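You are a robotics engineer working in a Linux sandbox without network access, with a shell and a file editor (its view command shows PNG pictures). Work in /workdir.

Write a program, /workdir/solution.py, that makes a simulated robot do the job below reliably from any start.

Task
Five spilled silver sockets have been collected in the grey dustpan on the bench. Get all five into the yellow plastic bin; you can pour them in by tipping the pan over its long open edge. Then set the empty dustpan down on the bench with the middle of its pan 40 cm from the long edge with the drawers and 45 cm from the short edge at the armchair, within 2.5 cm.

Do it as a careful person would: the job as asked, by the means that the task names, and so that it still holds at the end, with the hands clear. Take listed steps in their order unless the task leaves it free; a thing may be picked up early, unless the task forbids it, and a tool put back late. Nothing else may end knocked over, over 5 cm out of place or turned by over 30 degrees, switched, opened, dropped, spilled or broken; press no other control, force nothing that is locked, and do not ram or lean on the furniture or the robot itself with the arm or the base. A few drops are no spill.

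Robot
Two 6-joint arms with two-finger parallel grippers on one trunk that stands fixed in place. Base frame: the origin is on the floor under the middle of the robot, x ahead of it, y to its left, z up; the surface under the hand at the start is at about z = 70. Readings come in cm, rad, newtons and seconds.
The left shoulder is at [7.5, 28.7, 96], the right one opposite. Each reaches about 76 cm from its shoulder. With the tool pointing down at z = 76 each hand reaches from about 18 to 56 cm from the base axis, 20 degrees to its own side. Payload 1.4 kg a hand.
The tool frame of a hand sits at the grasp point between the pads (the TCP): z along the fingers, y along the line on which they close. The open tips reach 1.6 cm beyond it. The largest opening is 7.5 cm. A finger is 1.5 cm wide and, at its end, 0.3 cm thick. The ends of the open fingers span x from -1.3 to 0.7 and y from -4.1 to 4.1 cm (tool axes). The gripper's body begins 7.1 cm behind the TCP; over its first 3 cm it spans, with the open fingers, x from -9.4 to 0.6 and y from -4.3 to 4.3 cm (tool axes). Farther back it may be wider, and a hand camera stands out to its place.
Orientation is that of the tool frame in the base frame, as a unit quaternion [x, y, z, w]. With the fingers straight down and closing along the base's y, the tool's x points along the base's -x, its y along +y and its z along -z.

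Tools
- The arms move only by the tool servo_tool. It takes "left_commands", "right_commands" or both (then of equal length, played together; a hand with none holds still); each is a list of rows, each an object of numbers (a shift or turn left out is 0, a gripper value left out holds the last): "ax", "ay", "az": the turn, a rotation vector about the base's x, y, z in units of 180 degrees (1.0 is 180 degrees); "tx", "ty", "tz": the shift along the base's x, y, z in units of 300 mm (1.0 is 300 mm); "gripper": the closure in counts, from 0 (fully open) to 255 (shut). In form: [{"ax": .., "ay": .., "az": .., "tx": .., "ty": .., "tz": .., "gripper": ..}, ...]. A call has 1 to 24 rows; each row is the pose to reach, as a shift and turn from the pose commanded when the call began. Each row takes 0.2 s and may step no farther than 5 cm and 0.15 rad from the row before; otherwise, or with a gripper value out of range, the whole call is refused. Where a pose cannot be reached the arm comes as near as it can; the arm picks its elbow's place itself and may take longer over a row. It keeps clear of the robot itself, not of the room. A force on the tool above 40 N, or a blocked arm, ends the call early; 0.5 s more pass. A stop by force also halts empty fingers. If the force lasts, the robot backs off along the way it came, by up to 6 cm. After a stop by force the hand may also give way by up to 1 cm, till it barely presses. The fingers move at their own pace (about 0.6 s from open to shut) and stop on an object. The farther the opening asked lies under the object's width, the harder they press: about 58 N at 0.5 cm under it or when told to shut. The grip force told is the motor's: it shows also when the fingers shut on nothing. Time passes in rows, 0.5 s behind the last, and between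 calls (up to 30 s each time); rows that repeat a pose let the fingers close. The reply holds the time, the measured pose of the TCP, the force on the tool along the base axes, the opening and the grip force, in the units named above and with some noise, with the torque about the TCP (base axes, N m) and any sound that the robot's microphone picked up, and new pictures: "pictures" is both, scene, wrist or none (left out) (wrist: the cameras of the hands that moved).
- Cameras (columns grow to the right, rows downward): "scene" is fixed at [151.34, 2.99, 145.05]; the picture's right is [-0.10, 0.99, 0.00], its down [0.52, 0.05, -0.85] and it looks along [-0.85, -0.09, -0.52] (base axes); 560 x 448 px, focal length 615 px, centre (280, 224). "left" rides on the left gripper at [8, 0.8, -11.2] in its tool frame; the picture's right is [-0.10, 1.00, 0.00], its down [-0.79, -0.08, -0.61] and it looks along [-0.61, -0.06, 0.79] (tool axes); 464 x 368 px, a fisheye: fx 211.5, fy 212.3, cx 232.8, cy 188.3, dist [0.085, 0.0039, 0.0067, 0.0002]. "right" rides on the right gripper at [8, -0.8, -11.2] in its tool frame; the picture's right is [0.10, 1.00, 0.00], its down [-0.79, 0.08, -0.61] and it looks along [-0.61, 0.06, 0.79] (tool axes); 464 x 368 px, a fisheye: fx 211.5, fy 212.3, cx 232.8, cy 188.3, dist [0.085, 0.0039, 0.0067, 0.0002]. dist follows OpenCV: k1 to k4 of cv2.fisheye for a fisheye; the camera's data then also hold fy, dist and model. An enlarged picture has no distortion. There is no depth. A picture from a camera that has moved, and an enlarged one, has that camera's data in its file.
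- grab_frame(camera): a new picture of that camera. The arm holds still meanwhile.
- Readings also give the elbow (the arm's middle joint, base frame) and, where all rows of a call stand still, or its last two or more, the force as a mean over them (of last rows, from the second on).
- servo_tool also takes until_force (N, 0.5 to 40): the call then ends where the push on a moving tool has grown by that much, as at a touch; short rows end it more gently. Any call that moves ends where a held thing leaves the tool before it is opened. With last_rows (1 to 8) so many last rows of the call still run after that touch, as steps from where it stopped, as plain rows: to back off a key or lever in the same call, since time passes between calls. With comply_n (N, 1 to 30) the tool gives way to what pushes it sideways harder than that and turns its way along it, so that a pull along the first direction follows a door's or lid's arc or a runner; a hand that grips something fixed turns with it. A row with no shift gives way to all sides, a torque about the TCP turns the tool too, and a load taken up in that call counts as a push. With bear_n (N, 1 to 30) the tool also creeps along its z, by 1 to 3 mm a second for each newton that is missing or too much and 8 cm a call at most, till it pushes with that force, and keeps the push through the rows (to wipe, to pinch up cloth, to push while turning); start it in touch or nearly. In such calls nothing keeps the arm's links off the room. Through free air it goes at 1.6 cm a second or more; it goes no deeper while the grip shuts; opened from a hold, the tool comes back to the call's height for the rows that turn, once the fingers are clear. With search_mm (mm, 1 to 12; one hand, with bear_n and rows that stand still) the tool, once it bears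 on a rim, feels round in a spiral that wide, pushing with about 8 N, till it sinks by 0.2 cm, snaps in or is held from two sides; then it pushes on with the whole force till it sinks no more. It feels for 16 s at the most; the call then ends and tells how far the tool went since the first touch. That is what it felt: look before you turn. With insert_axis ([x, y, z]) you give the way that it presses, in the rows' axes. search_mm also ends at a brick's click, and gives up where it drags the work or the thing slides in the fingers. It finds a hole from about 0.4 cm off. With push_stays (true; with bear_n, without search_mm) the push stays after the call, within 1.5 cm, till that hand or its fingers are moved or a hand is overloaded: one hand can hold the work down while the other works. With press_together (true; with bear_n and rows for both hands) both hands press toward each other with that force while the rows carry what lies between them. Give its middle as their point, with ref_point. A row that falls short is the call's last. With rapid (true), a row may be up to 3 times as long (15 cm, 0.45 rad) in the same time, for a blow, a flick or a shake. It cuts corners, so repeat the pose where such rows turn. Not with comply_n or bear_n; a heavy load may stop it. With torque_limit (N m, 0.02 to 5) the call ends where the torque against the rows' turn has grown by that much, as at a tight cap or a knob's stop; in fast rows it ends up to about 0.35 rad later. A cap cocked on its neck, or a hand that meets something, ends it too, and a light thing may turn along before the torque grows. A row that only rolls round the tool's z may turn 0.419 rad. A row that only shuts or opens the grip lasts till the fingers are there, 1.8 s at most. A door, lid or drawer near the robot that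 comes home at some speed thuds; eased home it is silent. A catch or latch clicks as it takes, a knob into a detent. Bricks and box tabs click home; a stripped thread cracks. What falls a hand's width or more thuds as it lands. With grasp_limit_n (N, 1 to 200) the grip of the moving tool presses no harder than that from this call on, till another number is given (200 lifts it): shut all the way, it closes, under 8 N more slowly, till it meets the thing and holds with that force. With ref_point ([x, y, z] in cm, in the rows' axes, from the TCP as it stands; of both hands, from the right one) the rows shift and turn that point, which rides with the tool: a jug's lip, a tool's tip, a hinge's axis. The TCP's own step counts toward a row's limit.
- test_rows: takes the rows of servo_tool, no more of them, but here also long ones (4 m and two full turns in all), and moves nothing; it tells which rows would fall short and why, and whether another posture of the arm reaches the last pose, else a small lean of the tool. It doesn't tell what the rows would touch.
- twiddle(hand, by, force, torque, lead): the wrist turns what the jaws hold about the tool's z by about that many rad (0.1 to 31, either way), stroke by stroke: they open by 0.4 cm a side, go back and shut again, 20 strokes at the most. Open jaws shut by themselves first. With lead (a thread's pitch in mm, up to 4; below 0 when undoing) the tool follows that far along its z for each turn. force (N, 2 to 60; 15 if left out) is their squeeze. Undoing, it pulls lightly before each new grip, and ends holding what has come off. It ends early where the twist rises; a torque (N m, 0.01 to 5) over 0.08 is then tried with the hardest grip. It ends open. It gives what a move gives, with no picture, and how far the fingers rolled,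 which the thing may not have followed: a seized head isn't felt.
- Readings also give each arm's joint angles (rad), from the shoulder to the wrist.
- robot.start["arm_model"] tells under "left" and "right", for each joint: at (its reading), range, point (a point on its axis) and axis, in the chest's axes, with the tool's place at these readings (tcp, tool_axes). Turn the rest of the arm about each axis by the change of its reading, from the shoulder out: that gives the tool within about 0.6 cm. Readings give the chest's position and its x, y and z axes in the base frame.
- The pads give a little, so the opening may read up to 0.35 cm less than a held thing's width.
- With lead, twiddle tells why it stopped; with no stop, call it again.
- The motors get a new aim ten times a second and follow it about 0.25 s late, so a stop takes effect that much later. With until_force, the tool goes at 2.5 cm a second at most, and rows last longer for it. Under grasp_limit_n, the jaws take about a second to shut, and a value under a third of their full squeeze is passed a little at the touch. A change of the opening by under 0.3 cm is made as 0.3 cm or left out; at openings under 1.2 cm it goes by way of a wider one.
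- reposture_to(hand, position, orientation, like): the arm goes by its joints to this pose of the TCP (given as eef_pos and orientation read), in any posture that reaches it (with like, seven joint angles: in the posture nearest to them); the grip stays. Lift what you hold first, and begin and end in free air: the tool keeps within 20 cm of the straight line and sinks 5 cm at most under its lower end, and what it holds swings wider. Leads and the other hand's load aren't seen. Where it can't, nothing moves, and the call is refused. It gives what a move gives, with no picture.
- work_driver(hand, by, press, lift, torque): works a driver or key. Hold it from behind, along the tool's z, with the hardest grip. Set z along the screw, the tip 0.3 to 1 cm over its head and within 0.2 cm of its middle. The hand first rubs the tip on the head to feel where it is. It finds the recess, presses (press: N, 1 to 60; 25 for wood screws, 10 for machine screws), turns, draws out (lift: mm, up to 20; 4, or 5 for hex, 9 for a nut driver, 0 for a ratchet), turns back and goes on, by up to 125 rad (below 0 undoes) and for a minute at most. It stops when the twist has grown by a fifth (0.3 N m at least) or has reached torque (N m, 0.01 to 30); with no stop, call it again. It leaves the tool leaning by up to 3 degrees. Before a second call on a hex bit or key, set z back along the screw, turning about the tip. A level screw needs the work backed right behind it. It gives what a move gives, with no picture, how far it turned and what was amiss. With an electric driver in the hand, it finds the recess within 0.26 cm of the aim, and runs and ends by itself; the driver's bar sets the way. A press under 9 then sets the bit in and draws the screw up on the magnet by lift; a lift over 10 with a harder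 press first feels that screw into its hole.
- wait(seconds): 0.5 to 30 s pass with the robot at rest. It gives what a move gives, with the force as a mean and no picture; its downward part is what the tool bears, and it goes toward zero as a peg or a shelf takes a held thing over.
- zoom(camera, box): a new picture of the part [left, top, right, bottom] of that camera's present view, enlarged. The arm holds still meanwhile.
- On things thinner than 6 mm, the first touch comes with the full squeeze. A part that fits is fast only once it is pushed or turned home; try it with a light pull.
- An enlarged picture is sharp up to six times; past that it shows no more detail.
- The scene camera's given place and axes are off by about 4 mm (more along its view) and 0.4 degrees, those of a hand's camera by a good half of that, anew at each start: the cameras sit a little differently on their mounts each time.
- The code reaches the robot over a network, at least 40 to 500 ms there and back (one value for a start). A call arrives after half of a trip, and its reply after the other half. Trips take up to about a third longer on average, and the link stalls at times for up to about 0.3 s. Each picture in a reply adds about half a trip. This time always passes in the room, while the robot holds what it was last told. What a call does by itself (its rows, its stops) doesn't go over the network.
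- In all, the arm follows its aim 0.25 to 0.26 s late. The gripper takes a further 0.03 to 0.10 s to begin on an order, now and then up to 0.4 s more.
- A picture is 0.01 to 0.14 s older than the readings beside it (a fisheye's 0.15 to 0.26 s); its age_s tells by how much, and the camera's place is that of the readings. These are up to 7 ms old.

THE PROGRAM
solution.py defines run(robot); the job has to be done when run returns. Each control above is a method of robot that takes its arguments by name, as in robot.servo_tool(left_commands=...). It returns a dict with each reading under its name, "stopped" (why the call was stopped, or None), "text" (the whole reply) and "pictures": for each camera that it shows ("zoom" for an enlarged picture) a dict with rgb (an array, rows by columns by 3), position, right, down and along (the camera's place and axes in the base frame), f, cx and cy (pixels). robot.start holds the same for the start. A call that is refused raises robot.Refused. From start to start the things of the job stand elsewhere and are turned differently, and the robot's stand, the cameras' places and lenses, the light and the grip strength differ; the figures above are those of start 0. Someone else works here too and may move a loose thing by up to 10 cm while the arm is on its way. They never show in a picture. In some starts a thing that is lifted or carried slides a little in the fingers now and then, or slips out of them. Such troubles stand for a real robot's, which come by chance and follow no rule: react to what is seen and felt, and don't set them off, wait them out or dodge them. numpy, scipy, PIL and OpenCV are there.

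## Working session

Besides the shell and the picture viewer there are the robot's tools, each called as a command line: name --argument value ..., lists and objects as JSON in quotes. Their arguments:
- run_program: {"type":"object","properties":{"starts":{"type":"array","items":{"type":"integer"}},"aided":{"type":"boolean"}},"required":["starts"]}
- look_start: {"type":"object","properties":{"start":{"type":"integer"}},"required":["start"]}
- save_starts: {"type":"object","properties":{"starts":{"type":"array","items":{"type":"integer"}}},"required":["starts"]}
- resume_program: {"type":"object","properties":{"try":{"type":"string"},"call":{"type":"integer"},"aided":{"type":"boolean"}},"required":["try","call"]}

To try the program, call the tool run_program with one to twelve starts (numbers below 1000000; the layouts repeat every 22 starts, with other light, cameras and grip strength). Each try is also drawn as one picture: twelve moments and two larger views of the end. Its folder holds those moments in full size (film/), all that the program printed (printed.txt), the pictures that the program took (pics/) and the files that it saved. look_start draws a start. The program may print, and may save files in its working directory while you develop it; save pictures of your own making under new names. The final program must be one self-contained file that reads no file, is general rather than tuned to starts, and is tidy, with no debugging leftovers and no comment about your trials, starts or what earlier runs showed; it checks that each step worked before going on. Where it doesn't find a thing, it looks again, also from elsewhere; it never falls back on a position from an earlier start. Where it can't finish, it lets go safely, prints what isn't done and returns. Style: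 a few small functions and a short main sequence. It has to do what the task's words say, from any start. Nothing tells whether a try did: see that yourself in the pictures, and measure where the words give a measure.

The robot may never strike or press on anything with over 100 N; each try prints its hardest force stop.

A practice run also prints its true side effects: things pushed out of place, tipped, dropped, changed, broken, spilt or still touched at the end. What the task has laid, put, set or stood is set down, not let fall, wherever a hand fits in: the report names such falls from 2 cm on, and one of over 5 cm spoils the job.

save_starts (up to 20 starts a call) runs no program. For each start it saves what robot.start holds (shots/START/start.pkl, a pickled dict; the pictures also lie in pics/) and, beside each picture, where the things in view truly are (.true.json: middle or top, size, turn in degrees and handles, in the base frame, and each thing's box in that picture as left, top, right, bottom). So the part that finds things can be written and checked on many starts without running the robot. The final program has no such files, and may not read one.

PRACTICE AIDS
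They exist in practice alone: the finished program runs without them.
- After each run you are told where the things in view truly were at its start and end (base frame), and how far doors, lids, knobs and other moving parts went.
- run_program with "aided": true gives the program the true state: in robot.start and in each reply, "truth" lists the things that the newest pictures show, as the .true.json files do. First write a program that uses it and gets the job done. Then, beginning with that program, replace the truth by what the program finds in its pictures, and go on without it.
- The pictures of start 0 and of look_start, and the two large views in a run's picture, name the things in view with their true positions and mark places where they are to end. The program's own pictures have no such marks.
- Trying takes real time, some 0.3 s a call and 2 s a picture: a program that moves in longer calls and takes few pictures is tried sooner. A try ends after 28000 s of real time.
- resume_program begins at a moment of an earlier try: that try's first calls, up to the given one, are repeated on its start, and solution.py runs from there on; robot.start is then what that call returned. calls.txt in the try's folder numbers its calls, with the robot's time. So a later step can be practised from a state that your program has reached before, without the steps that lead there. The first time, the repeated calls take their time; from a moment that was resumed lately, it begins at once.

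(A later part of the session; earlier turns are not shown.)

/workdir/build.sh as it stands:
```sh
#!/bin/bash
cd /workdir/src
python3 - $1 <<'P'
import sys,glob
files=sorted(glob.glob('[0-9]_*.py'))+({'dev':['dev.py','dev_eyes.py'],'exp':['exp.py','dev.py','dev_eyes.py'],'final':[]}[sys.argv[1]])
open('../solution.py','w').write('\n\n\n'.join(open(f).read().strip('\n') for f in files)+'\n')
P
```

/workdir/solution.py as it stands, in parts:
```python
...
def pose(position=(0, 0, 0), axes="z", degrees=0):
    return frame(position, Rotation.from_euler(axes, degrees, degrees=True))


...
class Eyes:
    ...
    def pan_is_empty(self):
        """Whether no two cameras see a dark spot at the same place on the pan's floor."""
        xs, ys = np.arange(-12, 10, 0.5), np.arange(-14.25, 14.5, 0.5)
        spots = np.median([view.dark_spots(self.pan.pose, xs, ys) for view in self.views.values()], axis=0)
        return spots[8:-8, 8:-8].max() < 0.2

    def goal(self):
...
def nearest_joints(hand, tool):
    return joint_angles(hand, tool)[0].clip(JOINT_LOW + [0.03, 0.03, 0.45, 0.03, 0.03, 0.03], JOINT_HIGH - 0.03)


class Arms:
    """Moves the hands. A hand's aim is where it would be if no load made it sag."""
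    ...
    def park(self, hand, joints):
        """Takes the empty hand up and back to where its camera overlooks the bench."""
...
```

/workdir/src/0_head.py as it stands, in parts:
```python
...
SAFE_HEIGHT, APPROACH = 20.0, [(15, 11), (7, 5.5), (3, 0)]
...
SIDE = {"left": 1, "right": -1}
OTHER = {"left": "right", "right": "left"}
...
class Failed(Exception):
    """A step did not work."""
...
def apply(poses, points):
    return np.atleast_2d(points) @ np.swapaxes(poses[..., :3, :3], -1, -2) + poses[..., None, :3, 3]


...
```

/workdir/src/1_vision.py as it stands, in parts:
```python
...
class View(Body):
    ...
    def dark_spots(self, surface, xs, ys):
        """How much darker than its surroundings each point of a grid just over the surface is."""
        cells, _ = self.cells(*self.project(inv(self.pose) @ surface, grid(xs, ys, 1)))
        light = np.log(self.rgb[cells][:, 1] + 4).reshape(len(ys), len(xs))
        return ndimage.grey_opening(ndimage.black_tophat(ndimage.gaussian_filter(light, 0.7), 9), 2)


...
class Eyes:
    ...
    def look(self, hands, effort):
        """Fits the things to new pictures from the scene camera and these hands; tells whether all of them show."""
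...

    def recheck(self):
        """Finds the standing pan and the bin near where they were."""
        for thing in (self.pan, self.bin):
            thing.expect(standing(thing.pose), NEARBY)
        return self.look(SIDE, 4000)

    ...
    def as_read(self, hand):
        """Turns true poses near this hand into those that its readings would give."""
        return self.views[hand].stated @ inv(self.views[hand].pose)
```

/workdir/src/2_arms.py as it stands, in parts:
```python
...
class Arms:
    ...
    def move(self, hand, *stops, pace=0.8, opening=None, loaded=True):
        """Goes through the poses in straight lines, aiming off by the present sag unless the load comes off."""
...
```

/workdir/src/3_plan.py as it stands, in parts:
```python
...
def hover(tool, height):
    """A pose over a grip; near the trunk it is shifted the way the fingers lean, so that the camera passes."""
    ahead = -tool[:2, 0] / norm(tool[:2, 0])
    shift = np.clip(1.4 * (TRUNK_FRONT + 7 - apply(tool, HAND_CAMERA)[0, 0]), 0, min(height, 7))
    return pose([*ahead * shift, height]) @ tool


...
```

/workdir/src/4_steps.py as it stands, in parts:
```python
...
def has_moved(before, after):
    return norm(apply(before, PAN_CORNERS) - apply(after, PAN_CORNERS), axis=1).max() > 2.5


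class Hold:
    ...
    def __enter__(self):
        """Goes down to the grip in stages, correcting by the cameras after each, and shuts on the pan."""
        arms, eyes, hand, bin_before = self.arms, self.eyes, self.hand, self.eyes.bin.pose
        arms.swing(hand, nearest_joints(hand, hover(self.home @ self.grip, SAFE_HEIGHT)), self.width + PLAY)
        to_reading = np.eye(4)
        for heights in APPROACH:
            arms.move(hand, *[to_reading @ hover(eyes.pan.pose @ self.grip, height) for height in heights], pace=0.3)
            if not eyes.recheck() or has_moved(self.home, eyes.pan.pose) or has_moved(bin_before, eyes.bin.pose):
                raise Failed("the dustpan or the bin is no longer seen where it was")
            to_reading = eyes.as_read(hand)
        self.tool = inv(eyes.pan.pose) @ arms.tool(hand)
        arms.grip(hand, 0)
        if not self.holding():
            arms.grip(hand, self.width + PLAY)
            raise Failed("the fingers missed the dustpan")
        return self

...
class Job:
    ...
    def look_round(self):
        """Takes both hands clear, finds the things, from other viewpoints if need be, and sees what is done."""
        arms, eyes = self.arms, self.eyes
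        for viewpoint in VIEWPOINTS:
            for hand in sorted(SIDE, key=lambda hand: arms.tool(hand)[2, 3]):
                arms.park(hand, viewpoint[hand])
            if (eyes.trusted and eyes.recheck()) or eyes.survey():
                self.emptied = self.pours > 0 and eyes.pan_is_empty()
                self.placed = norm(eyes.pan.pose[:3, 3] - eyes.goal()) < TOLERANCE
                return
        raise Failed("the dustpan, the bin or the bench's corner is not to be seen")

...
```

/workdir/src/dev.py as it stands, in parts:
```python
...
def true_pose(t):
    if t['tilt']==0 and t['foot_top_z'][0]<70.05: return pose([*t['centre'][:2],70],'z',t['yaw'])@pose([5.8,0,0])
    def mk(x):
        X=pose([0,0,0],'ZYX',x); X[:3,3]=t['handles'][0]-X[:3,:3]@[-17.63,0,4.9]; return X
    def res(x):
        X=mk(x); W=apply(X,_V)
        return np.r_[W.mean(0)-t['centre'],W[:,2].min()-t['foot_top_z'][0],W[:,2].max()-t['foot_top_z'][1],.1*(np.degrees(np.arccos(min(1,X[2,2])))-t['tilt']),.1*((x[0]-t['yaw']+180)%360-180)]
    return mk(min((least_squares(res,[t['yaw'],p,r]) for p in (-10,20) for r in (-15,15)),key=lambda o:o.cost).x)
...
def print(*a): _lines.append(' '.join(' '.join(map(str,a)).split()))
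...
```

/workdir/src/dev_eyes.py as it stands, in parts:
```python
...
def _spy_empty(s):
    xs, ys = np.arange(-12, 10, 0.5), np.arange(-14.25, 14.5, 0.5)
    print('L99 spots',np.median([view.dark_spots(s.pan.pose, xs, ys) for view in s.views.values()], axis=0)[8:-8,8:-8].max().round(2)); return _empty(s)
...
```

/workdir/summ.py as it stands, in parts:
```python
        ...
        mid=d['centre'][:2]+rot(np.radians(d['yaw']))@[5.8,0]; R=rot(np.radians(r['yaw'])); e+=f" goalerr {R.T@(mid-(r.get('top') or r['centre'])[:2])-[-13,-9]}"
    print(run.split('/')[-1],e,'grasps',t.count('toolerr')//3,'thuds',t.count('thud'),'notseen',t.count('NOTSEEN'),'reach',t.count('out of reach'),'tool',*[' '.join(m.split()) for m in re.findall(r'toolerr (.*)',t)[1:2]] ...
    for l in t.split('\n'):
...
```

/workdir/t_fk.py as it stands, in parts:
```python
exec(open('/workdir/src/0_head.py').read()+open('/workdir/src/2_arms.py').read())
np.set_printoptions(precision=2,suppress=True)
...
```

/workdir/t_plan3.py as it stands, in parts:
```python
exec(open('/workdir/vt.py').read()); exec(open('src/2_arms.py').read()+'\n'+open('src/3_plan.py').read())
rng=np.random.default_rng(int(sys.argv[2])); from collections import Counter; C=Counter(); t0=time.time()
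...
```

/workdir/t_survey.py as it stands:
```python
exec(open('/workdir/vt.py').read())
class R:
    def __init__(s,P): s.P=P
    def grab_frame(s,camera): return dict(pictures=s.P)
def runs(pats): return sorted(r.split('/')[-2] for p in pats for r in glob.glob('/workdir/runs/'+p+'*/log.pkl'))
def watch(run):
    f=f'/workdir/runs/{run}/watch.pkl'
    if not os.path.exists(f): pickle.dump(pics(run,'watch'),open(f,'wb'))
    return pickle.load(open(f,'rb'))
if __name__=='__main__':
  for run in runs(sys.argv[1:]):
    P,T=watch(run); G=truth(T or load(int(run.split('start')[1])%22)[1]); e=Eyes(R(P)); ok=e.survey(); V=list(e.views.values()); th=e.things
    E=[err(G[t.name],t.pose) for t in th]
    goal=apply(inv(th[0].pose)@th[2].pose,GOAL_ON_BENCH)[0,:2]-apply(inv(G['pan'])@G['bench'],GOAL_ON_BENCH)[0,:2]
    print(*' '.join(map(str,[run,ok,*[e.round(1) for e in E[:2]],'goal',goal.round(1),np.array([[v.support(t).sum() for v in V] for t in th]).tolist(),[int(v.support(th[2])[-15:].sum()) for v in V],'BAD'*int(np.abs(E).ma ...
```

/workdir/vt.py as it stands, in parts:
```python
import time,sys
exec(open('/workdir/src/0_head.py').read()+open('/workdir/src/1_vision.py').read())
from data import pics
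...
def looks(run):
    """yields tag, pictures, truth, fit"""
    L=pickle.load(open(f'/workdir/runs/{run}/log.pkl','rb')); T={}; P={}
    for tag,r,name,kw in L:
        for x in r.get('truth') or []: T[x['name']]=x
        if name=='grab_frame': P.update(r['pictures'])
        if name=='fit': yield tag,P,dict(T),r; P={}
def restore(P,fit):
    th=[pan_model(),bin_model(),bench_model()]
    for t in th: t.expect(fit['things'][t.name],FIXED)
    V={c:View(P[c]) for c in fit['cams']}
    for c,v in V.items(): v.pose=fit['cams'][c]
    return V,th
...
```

View /workdir/pics/m0.png

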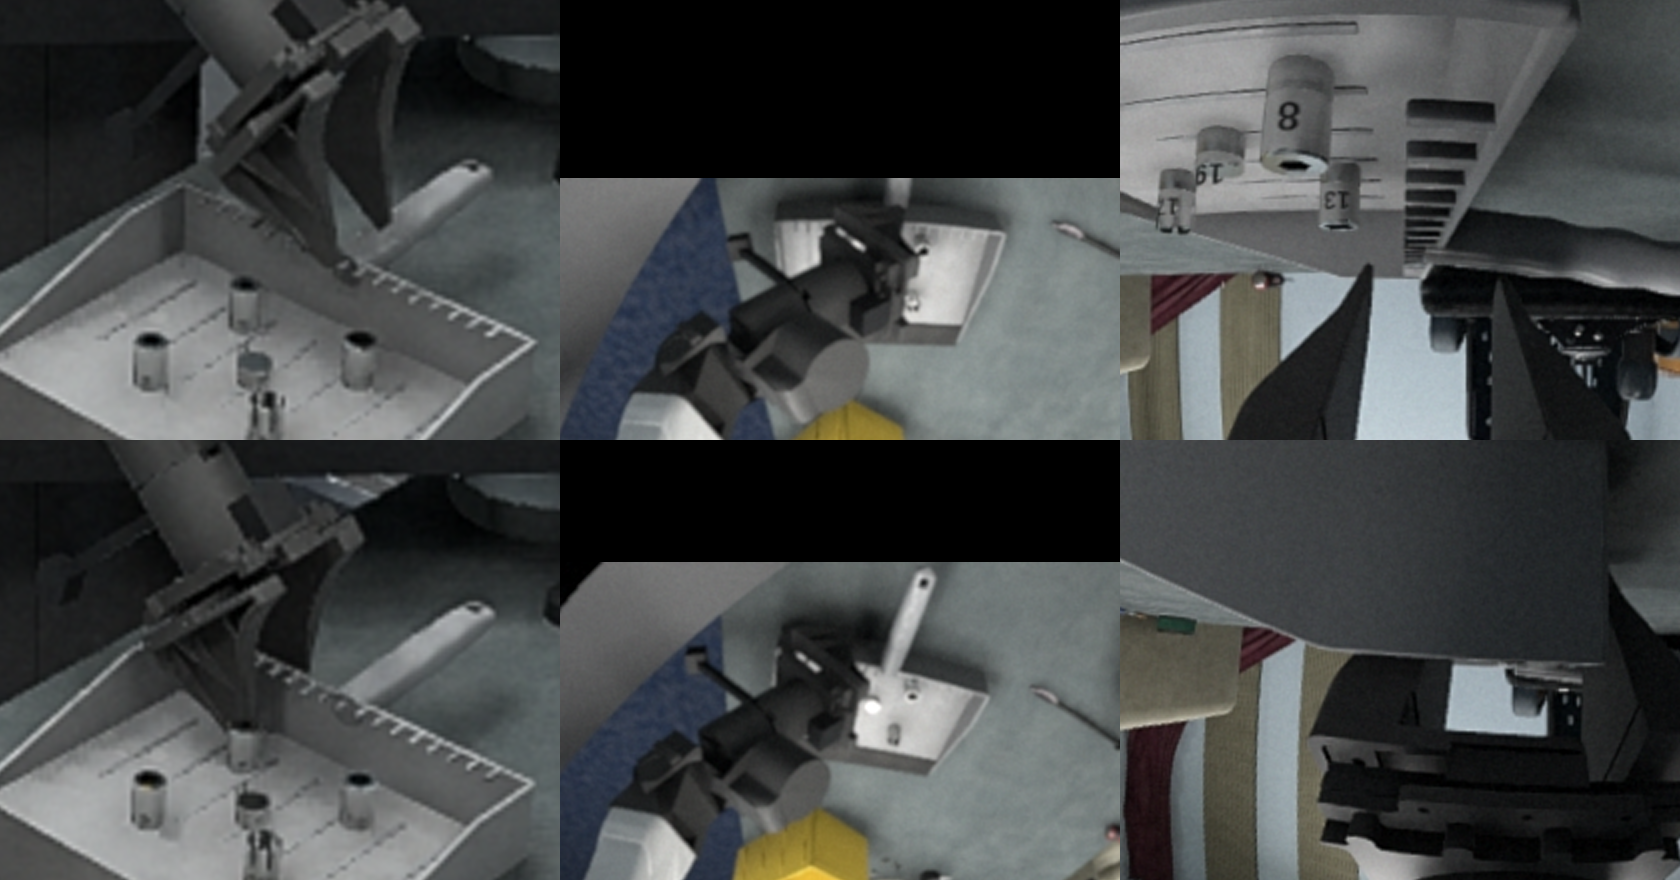

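```bash
cd /workdir && cat > edit.py <<'E'
H,V,A,P,S=['/workdir/src/'+n for n in ('0_head.py','1_vision.py','2_arms.py','3_plan.py','4_steps.py')]
def sub(f,a,b):
    s=open(f).read(); assert s.count(a)==1,(f,a,s.count(a)); open(f,'w').write(s.replace(a,b))
E
python3 - <<'E'
from edit import *
sub(P,'min(height, 7))','min(0.55 * height, 7))')
sub(V,'''        light = np.log(self.rgb[cells][:, 1] + 4).reshape(len(ys), len(xs))
        return ndimage.grey_opening(ndimage.black_tophat(ndimage.gaussian_filter(light, 0.7), 9), 2)
''','''        light = ndimage.gaussian_filter(np.log(self.rgb[cells][:, 1] + 4).reshape(len(ys), len(xs)), 1)
        return np.minimum(ndimage.black_tophat(light, (1, 15)), ndimage.black_tophat(light, (15, 1)))
''')
sub(V,'''    def recheck(self):''','''    def recheck(self, hands):''')
sub(V,'''        return self.look(SIDE, 4000)''','''        return self.look(hands, 4000)''')
sub(S,'eyes.trusted and eyes.recheck()','eyes.trusted and eyes.recheck(SIDE)')
sub(S,'''        to_reading = np.eye(4)
        for heights in APPROACH:
            arms.move(hand, *[to_reading @ hover(eyes.pan.pose @ self.grip, height) for height in heights], pace=0.3)
            if not eyes.recheck() or has_moved(self.home, eyes.pan.pose) or has_moved(bin_before, eyes.bin.pose):
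                raise Failed("the dustpan or the bin is no longer seen where it was")
            to_reading = eyes.as_read(hand)
''','''        for stage, heights in enumerate(APPROACH):
            to_reading = eyes.as_read(hand) if stage else np.eye(4)
            arms.move(hand, *[to_reading @ hover(eyes.pan.pose @ self.grip, height) for height in heights], pace=0.3)
            seen = eyes.recheck(SIDE if heights[-1] else [OTHER[hand]])
            if not seen or has_moved(self.home, eyes.pan.pose) or has_moved(bin_before, eyes.bin.pose):
                raise Failed("the dustpan or the bin is no longer seen where it was")
''')
E
cat > t_floor2.py <<'E'
exec(open('/workdir/t_survey.py').read().split("if __name__")[0])
for run in runs(sys.argv[1:]):
    L=list(looks(run)); out=[]
    if len(L)<8: continue
    lines=open(f'runs/{run}/log.txt').read().split('\n'); tags=[a.split()[0] for a,b in zip(lines,lines[1:]) if 'spots' in b]+['watch',L[-1][0]]
    for tag,P,T,fit in L:
        if tag not in tags: continue
        V,th=restore(P,fit); xs, ys = np.arange(-13, 10.1, 0.5), np.arange(-15, 15.1, 0.5)
        B=[v.dark_spots(th[0].pose,xs,ys) for v in V.values()]; M=np.median(B,0)[8:-8,8:-8]; i,j=np.unravel_index(M.argmax(),M.shape)
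        if tag=='watch':
            S=[apply(inv(true_pose(T['dustpan'])),t['centre'])[0] for n,t in T.items() if 'mm socket' in n]
            out+=[np.array([M[(np.hypot(xs[None,8:-8]-s[0],ys[8:-8,None]-s[1])<1.5)].max() for s in S])]
        else: out+=['|',M.max().round(2),M[1:-1,1:-1].max().round(2),xs[j+8],ys[i+8]]
    print(run,*out)
E
python3 t_floor2.py 012 013 014
```

```text
012_start11 [0.23 0.29 0.24 0.3  0.24] | 0.08 0.02 -9.0 11.0
012_start41 [0.24 0.41 0.23 0.38 0.13] | 0.1 0.08 -9.0 -9.0
012_start6 [0.33 0.4  0.18 0.42 0.17] | 0.03 0.02 -9.0 -10.5
013_start45 [0.36 0.39 0.15 0.4  0.22] | 0.03 0.02 -9.0 11.0
013_start46 [0.23 0.38 0.26 0.43 0.35] | 0.04 0.02 -9.0 -10.5
013_start52 [0.28 0.39 0.17 0.4  0.23] | 0.04 0.01 -9.0 -9.0
013_start53 [0.34 0.42 0.19 0.41 0.29] | 0.04 0.01 -9.0 -9.5
013_start56 [0.3  0.38 0.13 0.39 0.14] | 0.06 0.02 -9.0 11.0
013_start57 [0.29 0.35 0.09 0.33 0.17] | 0.02 0.01 -9.0 -10.5
013_start58 [0.26 0.3  0.15 0.38 0.23] | 0.02 0.02 -9.0 -7.5
013_start61 [0.25 0.39 0.23 0.35 0.33] | 0.02 0.02 -7.0 -9.5
013_start64 [0.21 0.33 0.12 0.3  0.13] | 0.07 0.04 -9.0 11.0
013_start65 [0.23 0.3  0.37 0.38 0.29] | 0.03 0.01 -9.0 -9.5
014_start61 [0.31 0.32 0.25 0.36 0.31] | 0.02 0.01 -9.0 -10.0 | 0.01 0.01 -1.0 4.5
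014_start66 [0.33 0.43 0.2  0.41 0.24] | 0.01 0.01 -6.5 -11.0 | 0.04 0.02 -9.0 -11.0
014_start75 [0.26 0.41 0.16 0.41 0.25] | 0.02 0.01 -9.0 -10.0 | 0.02 0.01 -9.0 -11.0
014_start77 [0.24 0.32 0.2  0.36 0.2 ] | 0.04 0.03 -9.0 -11.0 | 0.06 0.04 -9.0 11.0
014_start79 [0.24 0.31 0.14 0.33 0.24] | 0.01 0.01 -9.0 -10.0 | 0.03 0.02 -9.0 -11.0
014_start85 [0.28 0.41 0.31 0.38 0.3 ] | 0.04 0.04 -9.0 -9.0
```

```bash
cd /workdir && grep -n "0.55 \* height\|black_tophat\|def recheck\|for stage" src/[0-9]*.py | cut -c1-160 && python3 - <<'E'
from edit import *
sub(V,'np.arange(-12, 10, 0.5), np.arange(-14.25, 14.5, 0.5)','np.arange(-12.5, 10, 0.5), np.arange(-14.5, 15, 0.5)')
sub(V,'.max() < 0.2\n','.max() < 0.13\n')
sub('/workdir/src/dev_eyes.py','np.arange(-12, 10, 0.5), np.arange(-14.25, 14.5, 0.5)','np.arange(-12.5, 10, 0.5), np.arange(-14.5, 15, 0.5)')
sub('/workdir/summ.py',"t.count('toolerr')//3","t.count('toolerr')//2")
sub('/workdir/summ.py',"r'#|L\\d|watch|toolerr| '","r'#|L\\d|watch|toolerr| |The dustpan'")
sub('/workdir/summ.py',"    print(run.split('/')[-1],e,","""    if T:
        S=np.array([rot(np.radians(b['yaw'])).T@(np.array(x['centre'][:2])-b['centre'][:2]) for n,x in T.items() if 'mm socket' in n]); e+=f" inbin {(np.abs(S)<[7,11.4]).all(1).sum()}"
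    F=np.array([[float(x) for x in m.split()] for m in re.findall(r'F \\[([^\\]]*)\\]',t)]); e+=f" F {np.linalg.norm(F,axis=1).max():.0f} spots {max(re.findall(r'spots (.*)',t) or ['-'])}"
    print(run.split('/')[-1],e,""")
E
cat > src/exp.py <<'E'
_job=run
def main(robot):
    _job(robot)
    robot.start=robot.wait(seconds=.5); arms=Arms(robot); b=robot.T['parts bin']['centre']
    yaw=np.degrees(np.arctan2(b[1]+30,b[0]-6)); t=pose([b[0],b[1],104],'ZY',[yaw,165])@pose([3,0,0])
    arms.park('right',nearest_joints('right',t)); robot.tag='peek'; robot.grab_frame(camera='right')
E
./build.sh exp && python3 -c "import ast;ast.parse(open('solution.py').read())"
```

```text
src/1_vision.py:180:        return np.minimum(ndimage.black_tophat(light, (1, 15)), ndimage.black_tophat(light, (15, 1)))
src/1_vision.py:255:    def recheck(self, hands):
src/3_plan.py:21:    shift = np.clip(1.4 * (TRUNK_FRONT + 7 - apply(tool, HAND_CAMERA)[0, 0]), 0, min(0.55 * height, 7))
src/4_steps.py:19:        for stage, heights in enumerate(APPROACH):
```

run_program --starts '[66,67,68,72,78,82,69,70]' --aided true

```text
start 66: the program ran to its end; ended at 110 s after 74 calls; force stops 0; side effects: none; picture: runs/015_start66/film.png
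truly, at the start (base frame, cm): 19 mm socket middle [39.6, 7.1, 71.8], turned -45.0 degrees; parts bin middle [61.7, -24.2, 76.2], turned 4.0 degrees; 17 mm socket middle [45.2, 7.1, 71.8], turned -45.0 degrees; 13 mm socket middle [39.6, 12.7, 71.7], turned -45.0 degrees; 10 mm socket middle [39.6, 1.4, 71.8], turned -45.0 degrees; 8 mm socket middle [33.9, 7.1, 71.7], turned -45.0 degrees; dustpan middle [36.9, 9.7, 73.2], turned -45.0 degrees; repair bench top top [79.2, 11.3, 70.0], turned -45.0 degrees; lever paddle middle [18.5, 32.6, 70.7], turned -45.0 degrees; worn castor middle [54.1, 36.6, 122.9], turned -45.0 degrees; worn castor wheel middle [54.3, 36.4, 124.5], turned to -0.0 degrees (shut 0.0, open 360.0); steel parts dish middle [3.5, 31.8, 72.1], turned -45.0 degrees; tool drawer middle [17.9, 26.9, 59.1], slid to 0.0 (shut 0.0, open 33.0)
truly, at the end (base frame, cm): 19 mm socket middle [62.5, -33.4, 71.8], turned -59.0 degrees; parts bin middle [61.8, -24.3, 76.2], turned 4.0 degrees; 17 mm socket middle [68.2, -33.2, 71.4], turned -161.0 degrees; 13 mm socket middle [68.2, -29.8, 71.8], turned -51.0 degrees; 10 mm socket middle [65.9, -33.7, 71.2], turned -176.0 degrees; 8 mm socket middle [67.2, -25.2, 71.2], turned -97.0 degrees; dustpan middle [59.5, 18.2, 73.2], turned -35.0 degrees; repair bench top top [79.2, 11.3, 70.0], turned -45.0 degrees; spray bottle trigger middle [85.6, -22.8, 92.5], turned to -0.0 degrees (shut 0.0, open 20.0); spare plate screw middle [76.8, -14.0, 70.4], turned -25.0 degrees; spare plate screw middle [80.1, -13.0, 70.4], turned 85.0 degrees; spray bottle middle [87.7, -19.8, 83.5], turned 55.0 degrees; parts drawer middle [55.6, -10.8, 59.1], slid to 0.0 (shut 0.0, open 33.0); worn castor middle [54.1, 36.6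, 122.9], turned -45.0 degrees; worn castor wheel middle [54.3, 36.4, 124.5], turned to -0.0 degrees (shut 0.0, open 360.0); lever paddle middle [18.5, 32.6, 70.7], turned -45.0 degrees
truly, parts that move: worn castor wheel turns from 0 (shut) to 360 (open) degrees: -0 at the start, -0 to -0 on the way, -0 at the end; tool drawer slides from 0 (shut) to 330 (open) mm: 0 at the start, 0 to 0 on the way, 0 at the end; parts drawer slides from 0 (shut) to 330 (open) mm: 0 at the start, 0 to 0 on the way, 0 at the end; third castor wheel turns from 0 (shut) to 360 (open) degrees: -0 at the start, -0 to -0 on the way, -0 at the end; spray bottle trigger turns from 0 (shut) to 20 (open) degrees: -0 at the start, -0 to -0 on the way, -0 at the end; spare castor wheel turns from 0 (shut) to 360 (open) degrees: -0 at the start, -0 to -0 on the way, -0 at the end

start 67: the program ran to its end; ended at 123 s after 99 calls; force stops 0; side effects: none; picture: runs/015_start67/film.png
truly, at the start (base frame, cm): 19 mm socket middle [39.6, 7.1, 71.8], turned -45.0 degrees; parts bin middle [62.0, -23.3, 76.2], turned -124.0 degrees; 17 mm socket middle [45.2, 7.1, 71.8], turned -45.0 degrees; 13 mm socket middle [39.6, 12.7, 71.7], turned -45.0 degrees; 10 mm socket middle [39.6, 1.4, 71.8], turned -45.0 degrees; 8 mm socket middle [33.9, 7.1, 71.7], turned -45.0 degrees; dustpan middle [36.9, 9.7, 73.2], turned -45.0 degrees; repair bench top top [79.2, 11.3, 70.0], turned -45.0 degrees; lever paddle middle [18.5, 32.6, 70.7], turned -45.0 degrees; worn castor middle [54.1, 36.6, 122.9], turned -45.0 degrees; worn castor wheel middle [54.3, 36.4, 124.5], turned to -0.0 degrees (shut 0.0, open 360.0); castor middle [24.9, 51.8, 122.9], turned -45.0 degrees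; third castor wheel middle [25.1, 51.6, 124.5], turned to -0.0 degrees (shut 0.0, open 360.0); tool drawer middle [17.9, 26.9, 59.1], slid to 0.0 (shut 0.0, open 33.0)
truly, at the end (base frame, cm): 19 mm socket middle [66.6, -33.0, 71.5], turned 43.0 degrees; parts bin middle [62.1, -23.3, 76.2], turned -124.0 degrees; 17 mm socket middle [65.8, -30.2, 71.4], turned -106.0 degrees; 13 mm socket middle [60.1, -26.7, 71.2], turned 97.0 degrees; 10 mm socket middle [68.6, -30.9, 71.2], turned 63.0 degrees; 8 mm socket middle [63.7, -29.3, 71.2], turned -19.0 degrees; dustpan middle [59.5, 18.1, 73.2], turned -40.0 degrees; repair bench top top [79.2, 11.3, 70.0], turned -45.0 degrees; castor middle [24.9, 51.8, 122.9], turned -45.0 degrees; third castor wheel middle [25.1, 51.6, 124.5], turned to -0.0 degrees (shut 0.0, open 360.0); spray bottle trigger middle [85.6, -22.8, 92.5], turned to -0.0 degrees (shut 0.0, open 20.0); spare plate screw middle [76.8, -14.0, 70.4], turned -25.0 degrees; spare plate screw middle [80.1, -19.5, 70.4], turned -145.0 degrees; parts drawer middle [55.6, -10.8, 59.1], slid to 0.0 (shut 0.0, open 33.0); worn castor middle [54.1, 36.6, 122.9], turned -45.0 degrees; spare plate screw middle [80.1, -13.0, 70.4], turned 85.0 degrees
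truly, parts that move: worn castor wheel turns from 0 (shut) to 360 (open) degrees: -0 at the start, -0 to -0 on the way, -0 at the end; third castor wheel turns from 0 (shut) to 360 (open) degrees: -0 at the start, -0 to -0 on the way, -0 at the end; tool drawer slides from 0 (shut) to 330 (open) mm: 0 at the start, 0 to 0 on the way, 0 at the end; parts drawer slides from 0 (shut) to 330 (open) mm: 0 at the start, 0 to 0 on the way, 0 at the end; spray bottle trigger turns from 0 (shut) to 20 (open) degrees: -0 at the start, -0 to -0 on the way, -0 at the end

start 68: the program ran to its end; ended at 93 s after 67 calls; force stops 0; side effects: none; picture: runs/015_start68/film.png
truly, at the start (base frame, cm): 19 mm socket middle [39.6, 7.1, 71.8], turned -45.0 degrees; parts bin middle [59.0, -19.2, 76.2], turned -28.0 degrees; 17 mm socket middle [45.2, 7.1, 71.8], turned -45.0 degrees; 13 mm socket middle [39.6, 12.7, 71.7], turned -45.0 degrees; 10 mm socket middle [39.6, 1.4, 71.8], turned -45.0 degrees; 8 mm socket middle [33.9, 7.1, 71.7], turned -45.0 degrees; dustpan middle [36.9, 9.7, 73.2], turned -45.0 degrees; repair bench top top [79.2, 11.3, 70.0], turned -45.0 degrees; lever paddle middle [18.5, 32.6, 70.7], turned -45.0 degrees; worn castor middle [54.1, 36.6, 122.9], turned -45.0 degrees; worn castor wheel middle [54.3, 36.4, 124.5], turned to -0.0 degrees (shut 0.0, open 360.0); castor middle [24.9, 51.8, 122.9], turned -45.0 degrees; third castor wheel middle [25.1, 51.6, 124.5], turned to -0.0 degrees (shut 0.0, open 360.0); steel parts dish middle [3.5, 31.8, 72.1], turned -45.0 degrees
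truly, at the end (base frame, cm): 19 mm socket middle [60.9, -26.3, 71.5], turned -86.0 degrees; parts bin middle [59.2, -19.2, 76.2], turned -27.0 degrees; 17 mm socket middle [57.7, -25.9, 71.4], turned -67.0 degrees; 13 mm socket middle [62.8, -22.7, 71.2], turned 11.0 degrees; 10 mm socket middle [60.4, -28.4, 71.2], turned 106.0 degrees; 8 mm socket middle [61.4, -16.5, 71.8], turned 41.0 degrees; dustpan middle [58.8, 17.4, 73.2], turned -31.0 degrees; repair bench top top [79.2, 11.3, 70.0], turned -45.0 degrees; castor middle [24.9, 51.8, 122.9], turned -45.0 degrees; third castor wheel middle [25.1, 51.6, 124.5], turned to -0.0 degrees (shut 0.0, open 360.0); spray bottle trigger middle [85.6, -22.8, 92.5], turned to -0.0 degrees (shut 0.0, open 20.0); parts drawer middle [55.6, -10.8, 59.1], slid to 0.0 (shut 0.0, open 33.0); spare plate screw middle [80.1, -13.0, 70.4], turned 85.0 degrees; worn castor middle [54.1, 36.6, 122.9], turned -45.0 degrees; worn castor wheel middle [54.3, 36.4, 124.5], turned to -0.0 degrees (shut 0.0, open 360.0); spray bottle middle [87.7, -19.8, 83.5], turned 55.0 degrees
truly, parts that move: worn castor wheel turns from 0 (shut) to 360 (open) degrees: -0 at the start, -0 to -0 on the way, -0 at the end; third castor wheel turns from 0 (shut) to 360 (open) degrees: -0 at the start, -0 to -0 on the way, -0 at the end; tool drawer slides from 0 (shut) to 330 (open) mm: 0 at the start, 0 to 0 on the way, 0 at the end; parts drawer slides from 0 (shut) to 330 (open) mm: 0 at the start, 0 to 0 on the way, 0 at the end; spray bottle trigger turns from 0 (shut) to 20 (open) degrees: -0 at the start, -0 to -0 on the way, -0 at the end; spare castor wheel turns from 0 (shut) to 360 (open) degrees: -0 at the start, -0 to -0 on the way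, -0 at the end

start 72: the program ran to its end; ended at 87 s after 67 calls; force stops 1, the hardest at 40 N; side effects: none; picture: runs/015_start72/film.png
truly, at the start (base frame, cm): 19 mm socket middle [39.6, 7.1, 71.8], turned -45.0 degrees; parts bin middle [59.8, -20.8, 76.2], turned -140.0 degrees; 17 mm socket middle [45.2, 7.1, 71.8], turned -45.0 degrees; 13 mm socket middle [39.6, 12.7, 71.7], turned -45.0 degrees; 10 mm socket middle [39.6, 1.4, 71.8], turned -45.0 degrees; 8 mm socket middle [33.9, 7.1, 71.7], turned -45.0 degrees; dustpan middle [36.9, 9.7, 73.2], turned -45.0 degrees; repair bench top top [79.2, 11.3, 70.0], turned -45.0 degrees; lever paddle middle [18.5, 32.6, 70.7], turned -45.0 degrees; steel parts dish middle [3.5, 31.8, 72.1], turned -45.0 degrees; tool drawer middle [17.9, 26.9, 59.1], slid to 0.0 (shut 0.0, open 33.0)
truly, at the end (base frame, cm): 19 mm socket middle [67.3, -25.6, 71.5], turned 2.0 degrees; parts bin middle [59.8, -20.8, 76.2], turned -140.0 degrees; 13 mm socket middle [63.0, -29.7, 71.8], turned 141.0 degrees; 10 mm socket middle [69.0, -23.0, 71.8], turned 158.0 degrees; 8 mm socket middle [64.8, -29.3, 71.8], turned 91.0 degrees; dustpan middle [59.0, 17.8, 73.2], turned -37.0 degrees; repair bench top top [79.2, 11.3, 70.0], turned -45.0 degrees; spare plate screw middle [76.8, -14.0, 70.4], turned -25.0 degrees; spray bottle trigger middle [85.6, -22.8, 92.5], turned to -0.0 degrees (shut 0.0, open 20.0); spare plate screw middle [80.1, -19.5, 70.4], turned -145.0 degrees; parts drawer middle [55.6, -10.8, 59.1], slid to 0.0 (shut 0.0, open 33.0); spray bottle middle [87.7, -19.8, 83.5], turned 55.0 degrees; worn castor middle [54.1, 36.6, 122.9], turned -45.0 degrees; worn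 castor wheel middle [54.3, 36.4, 124.5], turned to -0.0 degrees (shut 0.0, open 360.0); lever paddle middle [18.5, 32.6, 70.7], turned -45.0 degrees; spare castor wheel middle [88.9, -9.4, 72.4], turned to -0.0 degrees (shut 0.0, open 360.0)
truly, parts that move: tool drawer slides from 0 (shut) to 330 (open) mm: 0 at the start, 0 to 0 on the way, 0 at the end; worn castor wheel turns from 0 (shut) to 360 (open) degrees: -0 at the start, -0 to -0 on the way, -0 at the end; parts drawer slides from 0 (shut) to 330 (open) mm: 0 at the start, 0 to 0 on the way, 0 at the end; third castor wheel turns from 0 (shut) to 360 (open) degrees: -0 at the start, -0 to -0 on the way, -0 at the end; spray bottle trigger turns from 0 (shut) to 20 (open) degrees: -0 at the start, -0 to -0 on the way, -0 at the end; spare castor wheel turns from 0 (shut) to 360 (open) degrees: -0 at the start, -0 to -0 on the way, -0 at the end

start 78: the program ran to its end; ended at 132 s after 100 calls; force stops 1, the hardest at 41 N; side effects: none; picture: runs/015_start78/film.png
truly, at the start (base frame, cm): 19 mm socket middle [39.6, 7.1, 71.8], turned -45.0 degrees; parts bin middle [57.9, -24.1, 76.2], turned 49.0 degrees; 17 mm socket middle [45.2, 7.1, 71.8], turned -45.0 degrees; 13 mm socket middle [39.6, 12.7, 71.7], turned -45.0 degrees; 10 mm socket middle [39.6, 1.4, 71.8], turned -45.0 degrees; 8 mm socket middle [33.9, 7.1, 71.7], turned -45.0 degrees; dustpan middle [36.9, 9.7, 73.2], turned -45.0 degrees; repair bench top top [79.2, 11.3, 70.0], turned -45.0 degrees; lever paddle middle [18.5, 32.6, 70.7], turned -45.0 degrees; tool drawer middle [17.9, 26.9, 59.1], slid to 0.0 (shut 0.0, open 33.0)
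truly, at the end (base frame, cm): 19 mm socket middle [59.9, -32.5, 71.5], turned 116.0 degrees; parts bin middle [57.9, -24.1, 76.2], turned 49.0 degrees; 17 mm socket middle [65.1, -23.2, 71.4], turned -145.0 degrees; 13 mm socket middle [65.4, -27.6, 71.2], turned 68.0 degrees; 10 mm socket middle [61.8, -34.4, 71.2], turned -84.0 degrees; 8 mm socket middle [60.6, -29.6, 71.3], turned -38.0 degrees; dustpan middle [59.2, 17.4, 73.2], turned -37.0 degrees; repair bench top top [79.2, 11.3, 70.0], turned -45.0 degrees; spray bottle trigger middle [85.6, -22.8, 92.5], turned to -0.0 degrees (shut 0.0, open 20.0); spare plate screw middle [76.8, -14.0, 70.4], turned -25.0 degrees; worn castor middle [54.1, 36.6, 122.9], turned -45.0 degrees; spare plate screw middle [80.1, -19.5, 70.4], turned -145.0 degrees; worn castor wheel middle [54.3, 36.4, 124.5], turned to -0.0 degrees (shut 0.0, open 360.0); spray bottle middle [87.7, -19.8, 83.5], turned 55.0 degrees; spare plate screw middle [80.1, -13.0, 70.4], turned 85.0 degrees; parts drawer middle [55.6, -10.8, 59.1], slid to 0.0 (shut 0.0, open 33.0)
truly, parts that move: tool drawer slides from 0 (shut) to 330 (open) mm: 0 at the start, 0 to 0 on the way, 0 at the end; worn castor wheel turns from 0 (shut) to 360 (open) degrees: -0 at the start, -0 to -0 on the way, -0 at the end; parts drawer slides from 0 (shut) to 330 (open) mm: 0 at the start, 0 to 0 on the way, 0 at the end; third castor wheel turns from 0 (shut) to 360 (open) degrees: -0 at the start, -0 to -0 on the way, -0 at the end; spray bottle trigger turns from 0 (shut) to 20 (open) degrees: -0 at the start, -0 to -0 on the way, -0 at the end; gas lift socket turns from 0 (shut) to 12 (open) degrees: -0 at the start, -0 to -0 on the way, -0 at the end

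start 82: the program ran to its end; ended at 136 s after 99 calls; force stops 0; side effects: none; picture: runs/015_start82/film.png
truly, at the start (base frame, cm): 19 mm socket middle [39.6, 7.1, 71.8], turned -45.0 degrees; parts bin middle [58.4, -19.2, 76.2], turned 29.0 degrees; 17 mm socket middle [45.2, 7.1, 71.8], turned -45.0 degrees; 13 mm socket middle [39.6, 12.7, 71.7], turned -45.0 degrees; 10 mm socket middle [39.6, 1.4, 71.8], turned -45.0 degrees; 8 mm socket middle [33.9, 7.1, 71.7], turned -45.0 degrees; dustpan middle [36.9, 9.7, 73.2], turned -45.0 degrees; repair bench top top [79.2, 11.3, 70.0], turned -45.0 degrees; lever paddle middle [18.5, 32.6, 70.7], turned -45.0 degrees; worn castor middle [54.1, 36.6, 122.9], turned -45.0 degrees; steel parts dish middle [3.5, 31.8, 72.1], turned -45.0 degrees; tool drawer middle [17.9, 26.9, 59.1], slid to 0.0 (shut 0.0, open 33.0)
truly, at the end (base frame, cm): 19 mm socket middle [58.0, -29.0, 71.5], turned -64.0 degrees; parts bin middle [58.4, -19.2, 76.2], turned 29.0 degrees; 17 mm socket middle [67.5, -24.6, 71.4], turned -140.0 degrees; 13 mm socket middle [59.8, -20.2, 71.2], turned -82.0 degrees; 10 mm socket middle [61.3, -26.1, 71.2], turned -10.0 degrees; 8 mm socket middle [64.2, -25.7, 71.3], turned -179.0 degrees; dustpan middle [58.8, 17.3, 73.2], turned -32.0 degrees; repair bench top top [79.2, 11.3, 70.0], turned -45.0 degrees; spray bottle trigger middle [85.6, -22.8, 92.5], turned to -0.0 degrees (shut 0.0, open 20.0); worn castor middle [54.1, 36.6, 122.9], turned -45.0 degrees; parts drawer middle [55.6, -10.8, 59.1], slid to 0.0 (shut 0.0, open 33.0); worn castor wheel middle [54.3, 36.4, 124.5], turned to -0.0 degrees (shut 0.0, open 360.0); spray bottle middle [87.7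, -19.8, 83.5], turned 55.0 degrees; lever paddle middle [18.5, 32.6, 70.7], turned -45.0 degrees; steel parts dish middle [3.5, 31.8, 72.1], turned -45.0 degrees; spare castor wheel middle [88.9, -9.4, 72.4], turned to -0.0 degrees (shut 0.0, open 360.0)
truly, parts that move: tool drawer slides from 0 (shut) to 330 (open) mm: 0 at the start, 0 to 0 on the way, 0 at the end; worn castor wheel turns from 0 (shut) to 360 (open) degrees: -0 at the start, -0 to -0 on the way, -0 at the end; parts drawer slides from 0 (shut) to 330 (open) mm: 0 at the start, 0 to 0 on the way, 0 at the end; third castor wheel turns from 0 (shut) to 360 (open) degrees: -0 at the start, -0 to -0 on the way, -0 at the end; spray bottle trigger turns from 0 (shut) to 20 (open) degrees: -0 at the start, -0 to -0 on the way, -0 at the end; gas lift socket turns from 0 (shut) to 12 (open) degrees: -0 at the start, -0 to -0 on the way, -0 at the end; raised staple slides from 0 (shut) to 4 (open) mm: 0 at the start, 0 to 0 on the way, 0 at the end; spare castor wheel turns from 0 (shut) to 360 (open) degrees: -0 at the start, -0 to -0 on the way, -0 at the end

start 69: the program ran to its end; ended at 82 s after 67 calls; force stops 0; side effects: none; picture: runs/015_start69/film.png
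truly, at the start (base frame, cm): 19 mm socket middle [43.1, 3.5, 71.8], turned -45.0 degrees; parts bin middle [58.1, -20.4, 76.2], turned 142.0 degrees; 17 mm socket middle [48.8, 3.5, 71.8], turned -45.0 degrees; 13 mm socket middle [43.1, 9.2, 71.7], turned -45.0 degrees; 10 mm socket middle [43.1, -2.1, 71.8], turned -45.0 degrees; 8 mm socket middle [37.5, 3.5, 71.7], turned -45.0 degrees; dustpan middle [40.5, 6.2, 73.2], turned -45.0 degrees; repair bench top top [82.7, 7.8, 70.0], turned -45.0 degrees; lever paddle middle [22.0, 29.1, 70.7], turned -45.0 degrees; steel parts dish middle [7.1, 28.3, 72.1], turned -45.0 degrees; worn castor middle [57.6, 33.1, 122.9], turned -45.0 degrees; worn castor wheel middle [57.9, 32.8, 124.5], turned to -0.0 degrees (shut 0.0, open 360.0); tool drawer middle [21.4, 23.4, 59.1], slid to 0.0 (shut 0.0, open 33.0)
truly, at the end (base frame, cm): 19 mm socket middle [59.4, -27.1, 71.5], turned -92.0 degrees; parts bin middle [58.1, -20.5, 76.2], turned 142.0 degrees; 17 mm socket middle [62.3, -23.4, 71.8], turned -115.0 degrees; 13 mm socket middle [54.5, -24.7, 71.2], turned -167.0 degrees; 10 mm socket middle [58.9, -29.3, 71.8], turned -11.0 degrees; 8 mm socket middle [59.9, -25.1, 71.8], turned -50.0 degrees; dustpan middle [63.0, 13.8, 73.2], turned -36.0 degrees; repair bench top top [82.7, 7.8, 70.0], turned -45.0 degrees; third castor wheel middle [28.7, 48.0, 124.5], turned to -0.0 degrees (shut 0.0, open 360.0); spray bottle trigger middle [89.1, -26.3, 92.5], turned to -0.0 degrees (shut 0.0, open 20.0); spare plate screw middle [80.3, -17.6, 70.4], turned -25.0 degrees; parts drawer middle [59.2, -14.3, 59.1], slid to 0.0 (shut 0.0, open 33.0); lever paddle middle [22.0, 29.1, 70.7], turned -45.0 degrees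; spare plate screw middle [83.6, -16.5, 70.4], turned 85.0 degrees; worn castor middle [57.6, 33.1, 122.9], turned -45.0 degrees; worn castor wheel middle [57.9, 32.8, 124.5], turned to -0.0 degrees (shut 0.0, open 360.0)
truly, parts that move: worn castor wheel turns from 0 (shut) to 360 (open) degrees: -0 at the start, -0 to -0 on the way, -0 at the end; tool drawer slides from 0 (shut) to 330 (open) mm: 0 at the start, 0 to 0 on the way, 0 at the end; third castor wheel turns from 0 (shut) to 360 (open) degrees: -0 at the start, -0 to -0 on the way, -0 at the end; parts drawer slides from 0 (shut) to 330 (open) mm: 0 at the start, 0 to 0 on the way, 0 at the end; spray bottle trigger turns from 0 (shut) to 20 (open) degrees: -0 at the start, -0 to -0 on the way, -0 at the end

start 70: the program ran to its end; ended at 101 s after 67 calls; force stops 0; side effects: none; picture: runs/015_start70/film.png
truly, at the start (base frame, cm): 19 mm socket middle [43.1, 3.6, 71.8], turned -45.0 degrees; parts bin middle [61.2, -22.6, 76.2], turned -69.0 degrees; 17 mm socket middle [48.8, 3.6, 71.8], turned -45.0 degrees; 13 mm socket middle [43.1, 9.2, 71.7], turned -45.0 degrees; 10 mm socket middle [43.1, -2.1, 71.8], turned -45.0 degrees; 8 mm socket middle [37.5, 3.6, 71.7], turned -45.0 degrees; dustpan middle [40.5, 6.2, 73.2], turned -45.0 degrees; repair bench top top [82.7, 7.8, 70.0], turned -45.0 degrees; lever paddle middle [22.0, 29.1, 70.7], turned -45.0 degrees; worn castor middle [57.6, 33.1, 122.9], turned -45.0 degrees; worn castor wheel middle [57.9, 32.9, 124.5], turned to -0.0 degrees (shut 0.0, open 360.0); steel parts dish middle [7.1, 28.3, 72.1], turned -45.0 degrees; tool drawer middle [21.4, 23.4, 59.1], slid to 0.0 (shut 0.0, open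 33.0)
truly, at the end (base frame, cm): 19 mm socket middle [58.8, -28.6, 71.5], turned 174.0 degrees; parts bin middle [61.3, -22.7, 76.2], turned -69.0 degrees; 17 mm socket middle [70.9, -24.9, 71.4], turned 100.0 degrees; 13 mm socket middle [62.5, -27.0, 71.2], turned -119.0 degrees; 10 mm socket middle [71.4, -22.4, 71.2], turned -159.0 degrees; 8 mm socket middle [64.3, -25.6, 71.2], turned -157.0 degrees; dustpan middle [62.1, 14.5, 73.2], turned -31.0 degrees; repair bench top top [82.7, 7.8, 70.0], turned -45.0 degrees; third castor wheel middle [28.7, 48.0, 124.5], turned to -0.0 degrees (shut 0.0, open 360.0); spray bottle trigger middle [89.1, -26.3, 92.5], turned to -0.0 degrees (shut 0.0, open 20.0); parts drawer middle [59.2, -14.3, 59.1], slid to 0.0 (shut 0.0, open 33.0); lever paddle middle [22.0, 29.1, 70.7], turned -45.0 degrees; steel parts dish middle [7.1, 28.3, 72.1], turned -45.0 degrees; worn castor middle [57.6, 33.1, 122.9], turned -45.0 degrees; worn castor wheel middle [57.9, 32.9, 124.5], turned to -0.0 degrees (shut 0.0, open 360.0); spray bottle middle [91.2, -23.3, 83.5], turned 55.0 degrees
truly, parts that move: worn castor wheel turns from 0 (shut) to 360 (open) degrees: -0 at the start, -0 to -0 on the way, -0 at the end; tool drawer slides from 0 (shut) to 330 (open) mm: 0 at the start, 0 to 0 on the way, 0 at the end; third castor wheel turns from 0 (shut) to 360 (open) degrees: -0 at the start, -0 to -0 on the way, -0 at the end; parts drawer slides from 0 (shut) to 330 (open) mm: 0 at the start, 0 to 0 on the way, 0 at the end; spray bottle trigger turns from 0 (shut) to 20 (open) degrees: -0 at the start, -0 to -0 on the way, -0 at the end
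```

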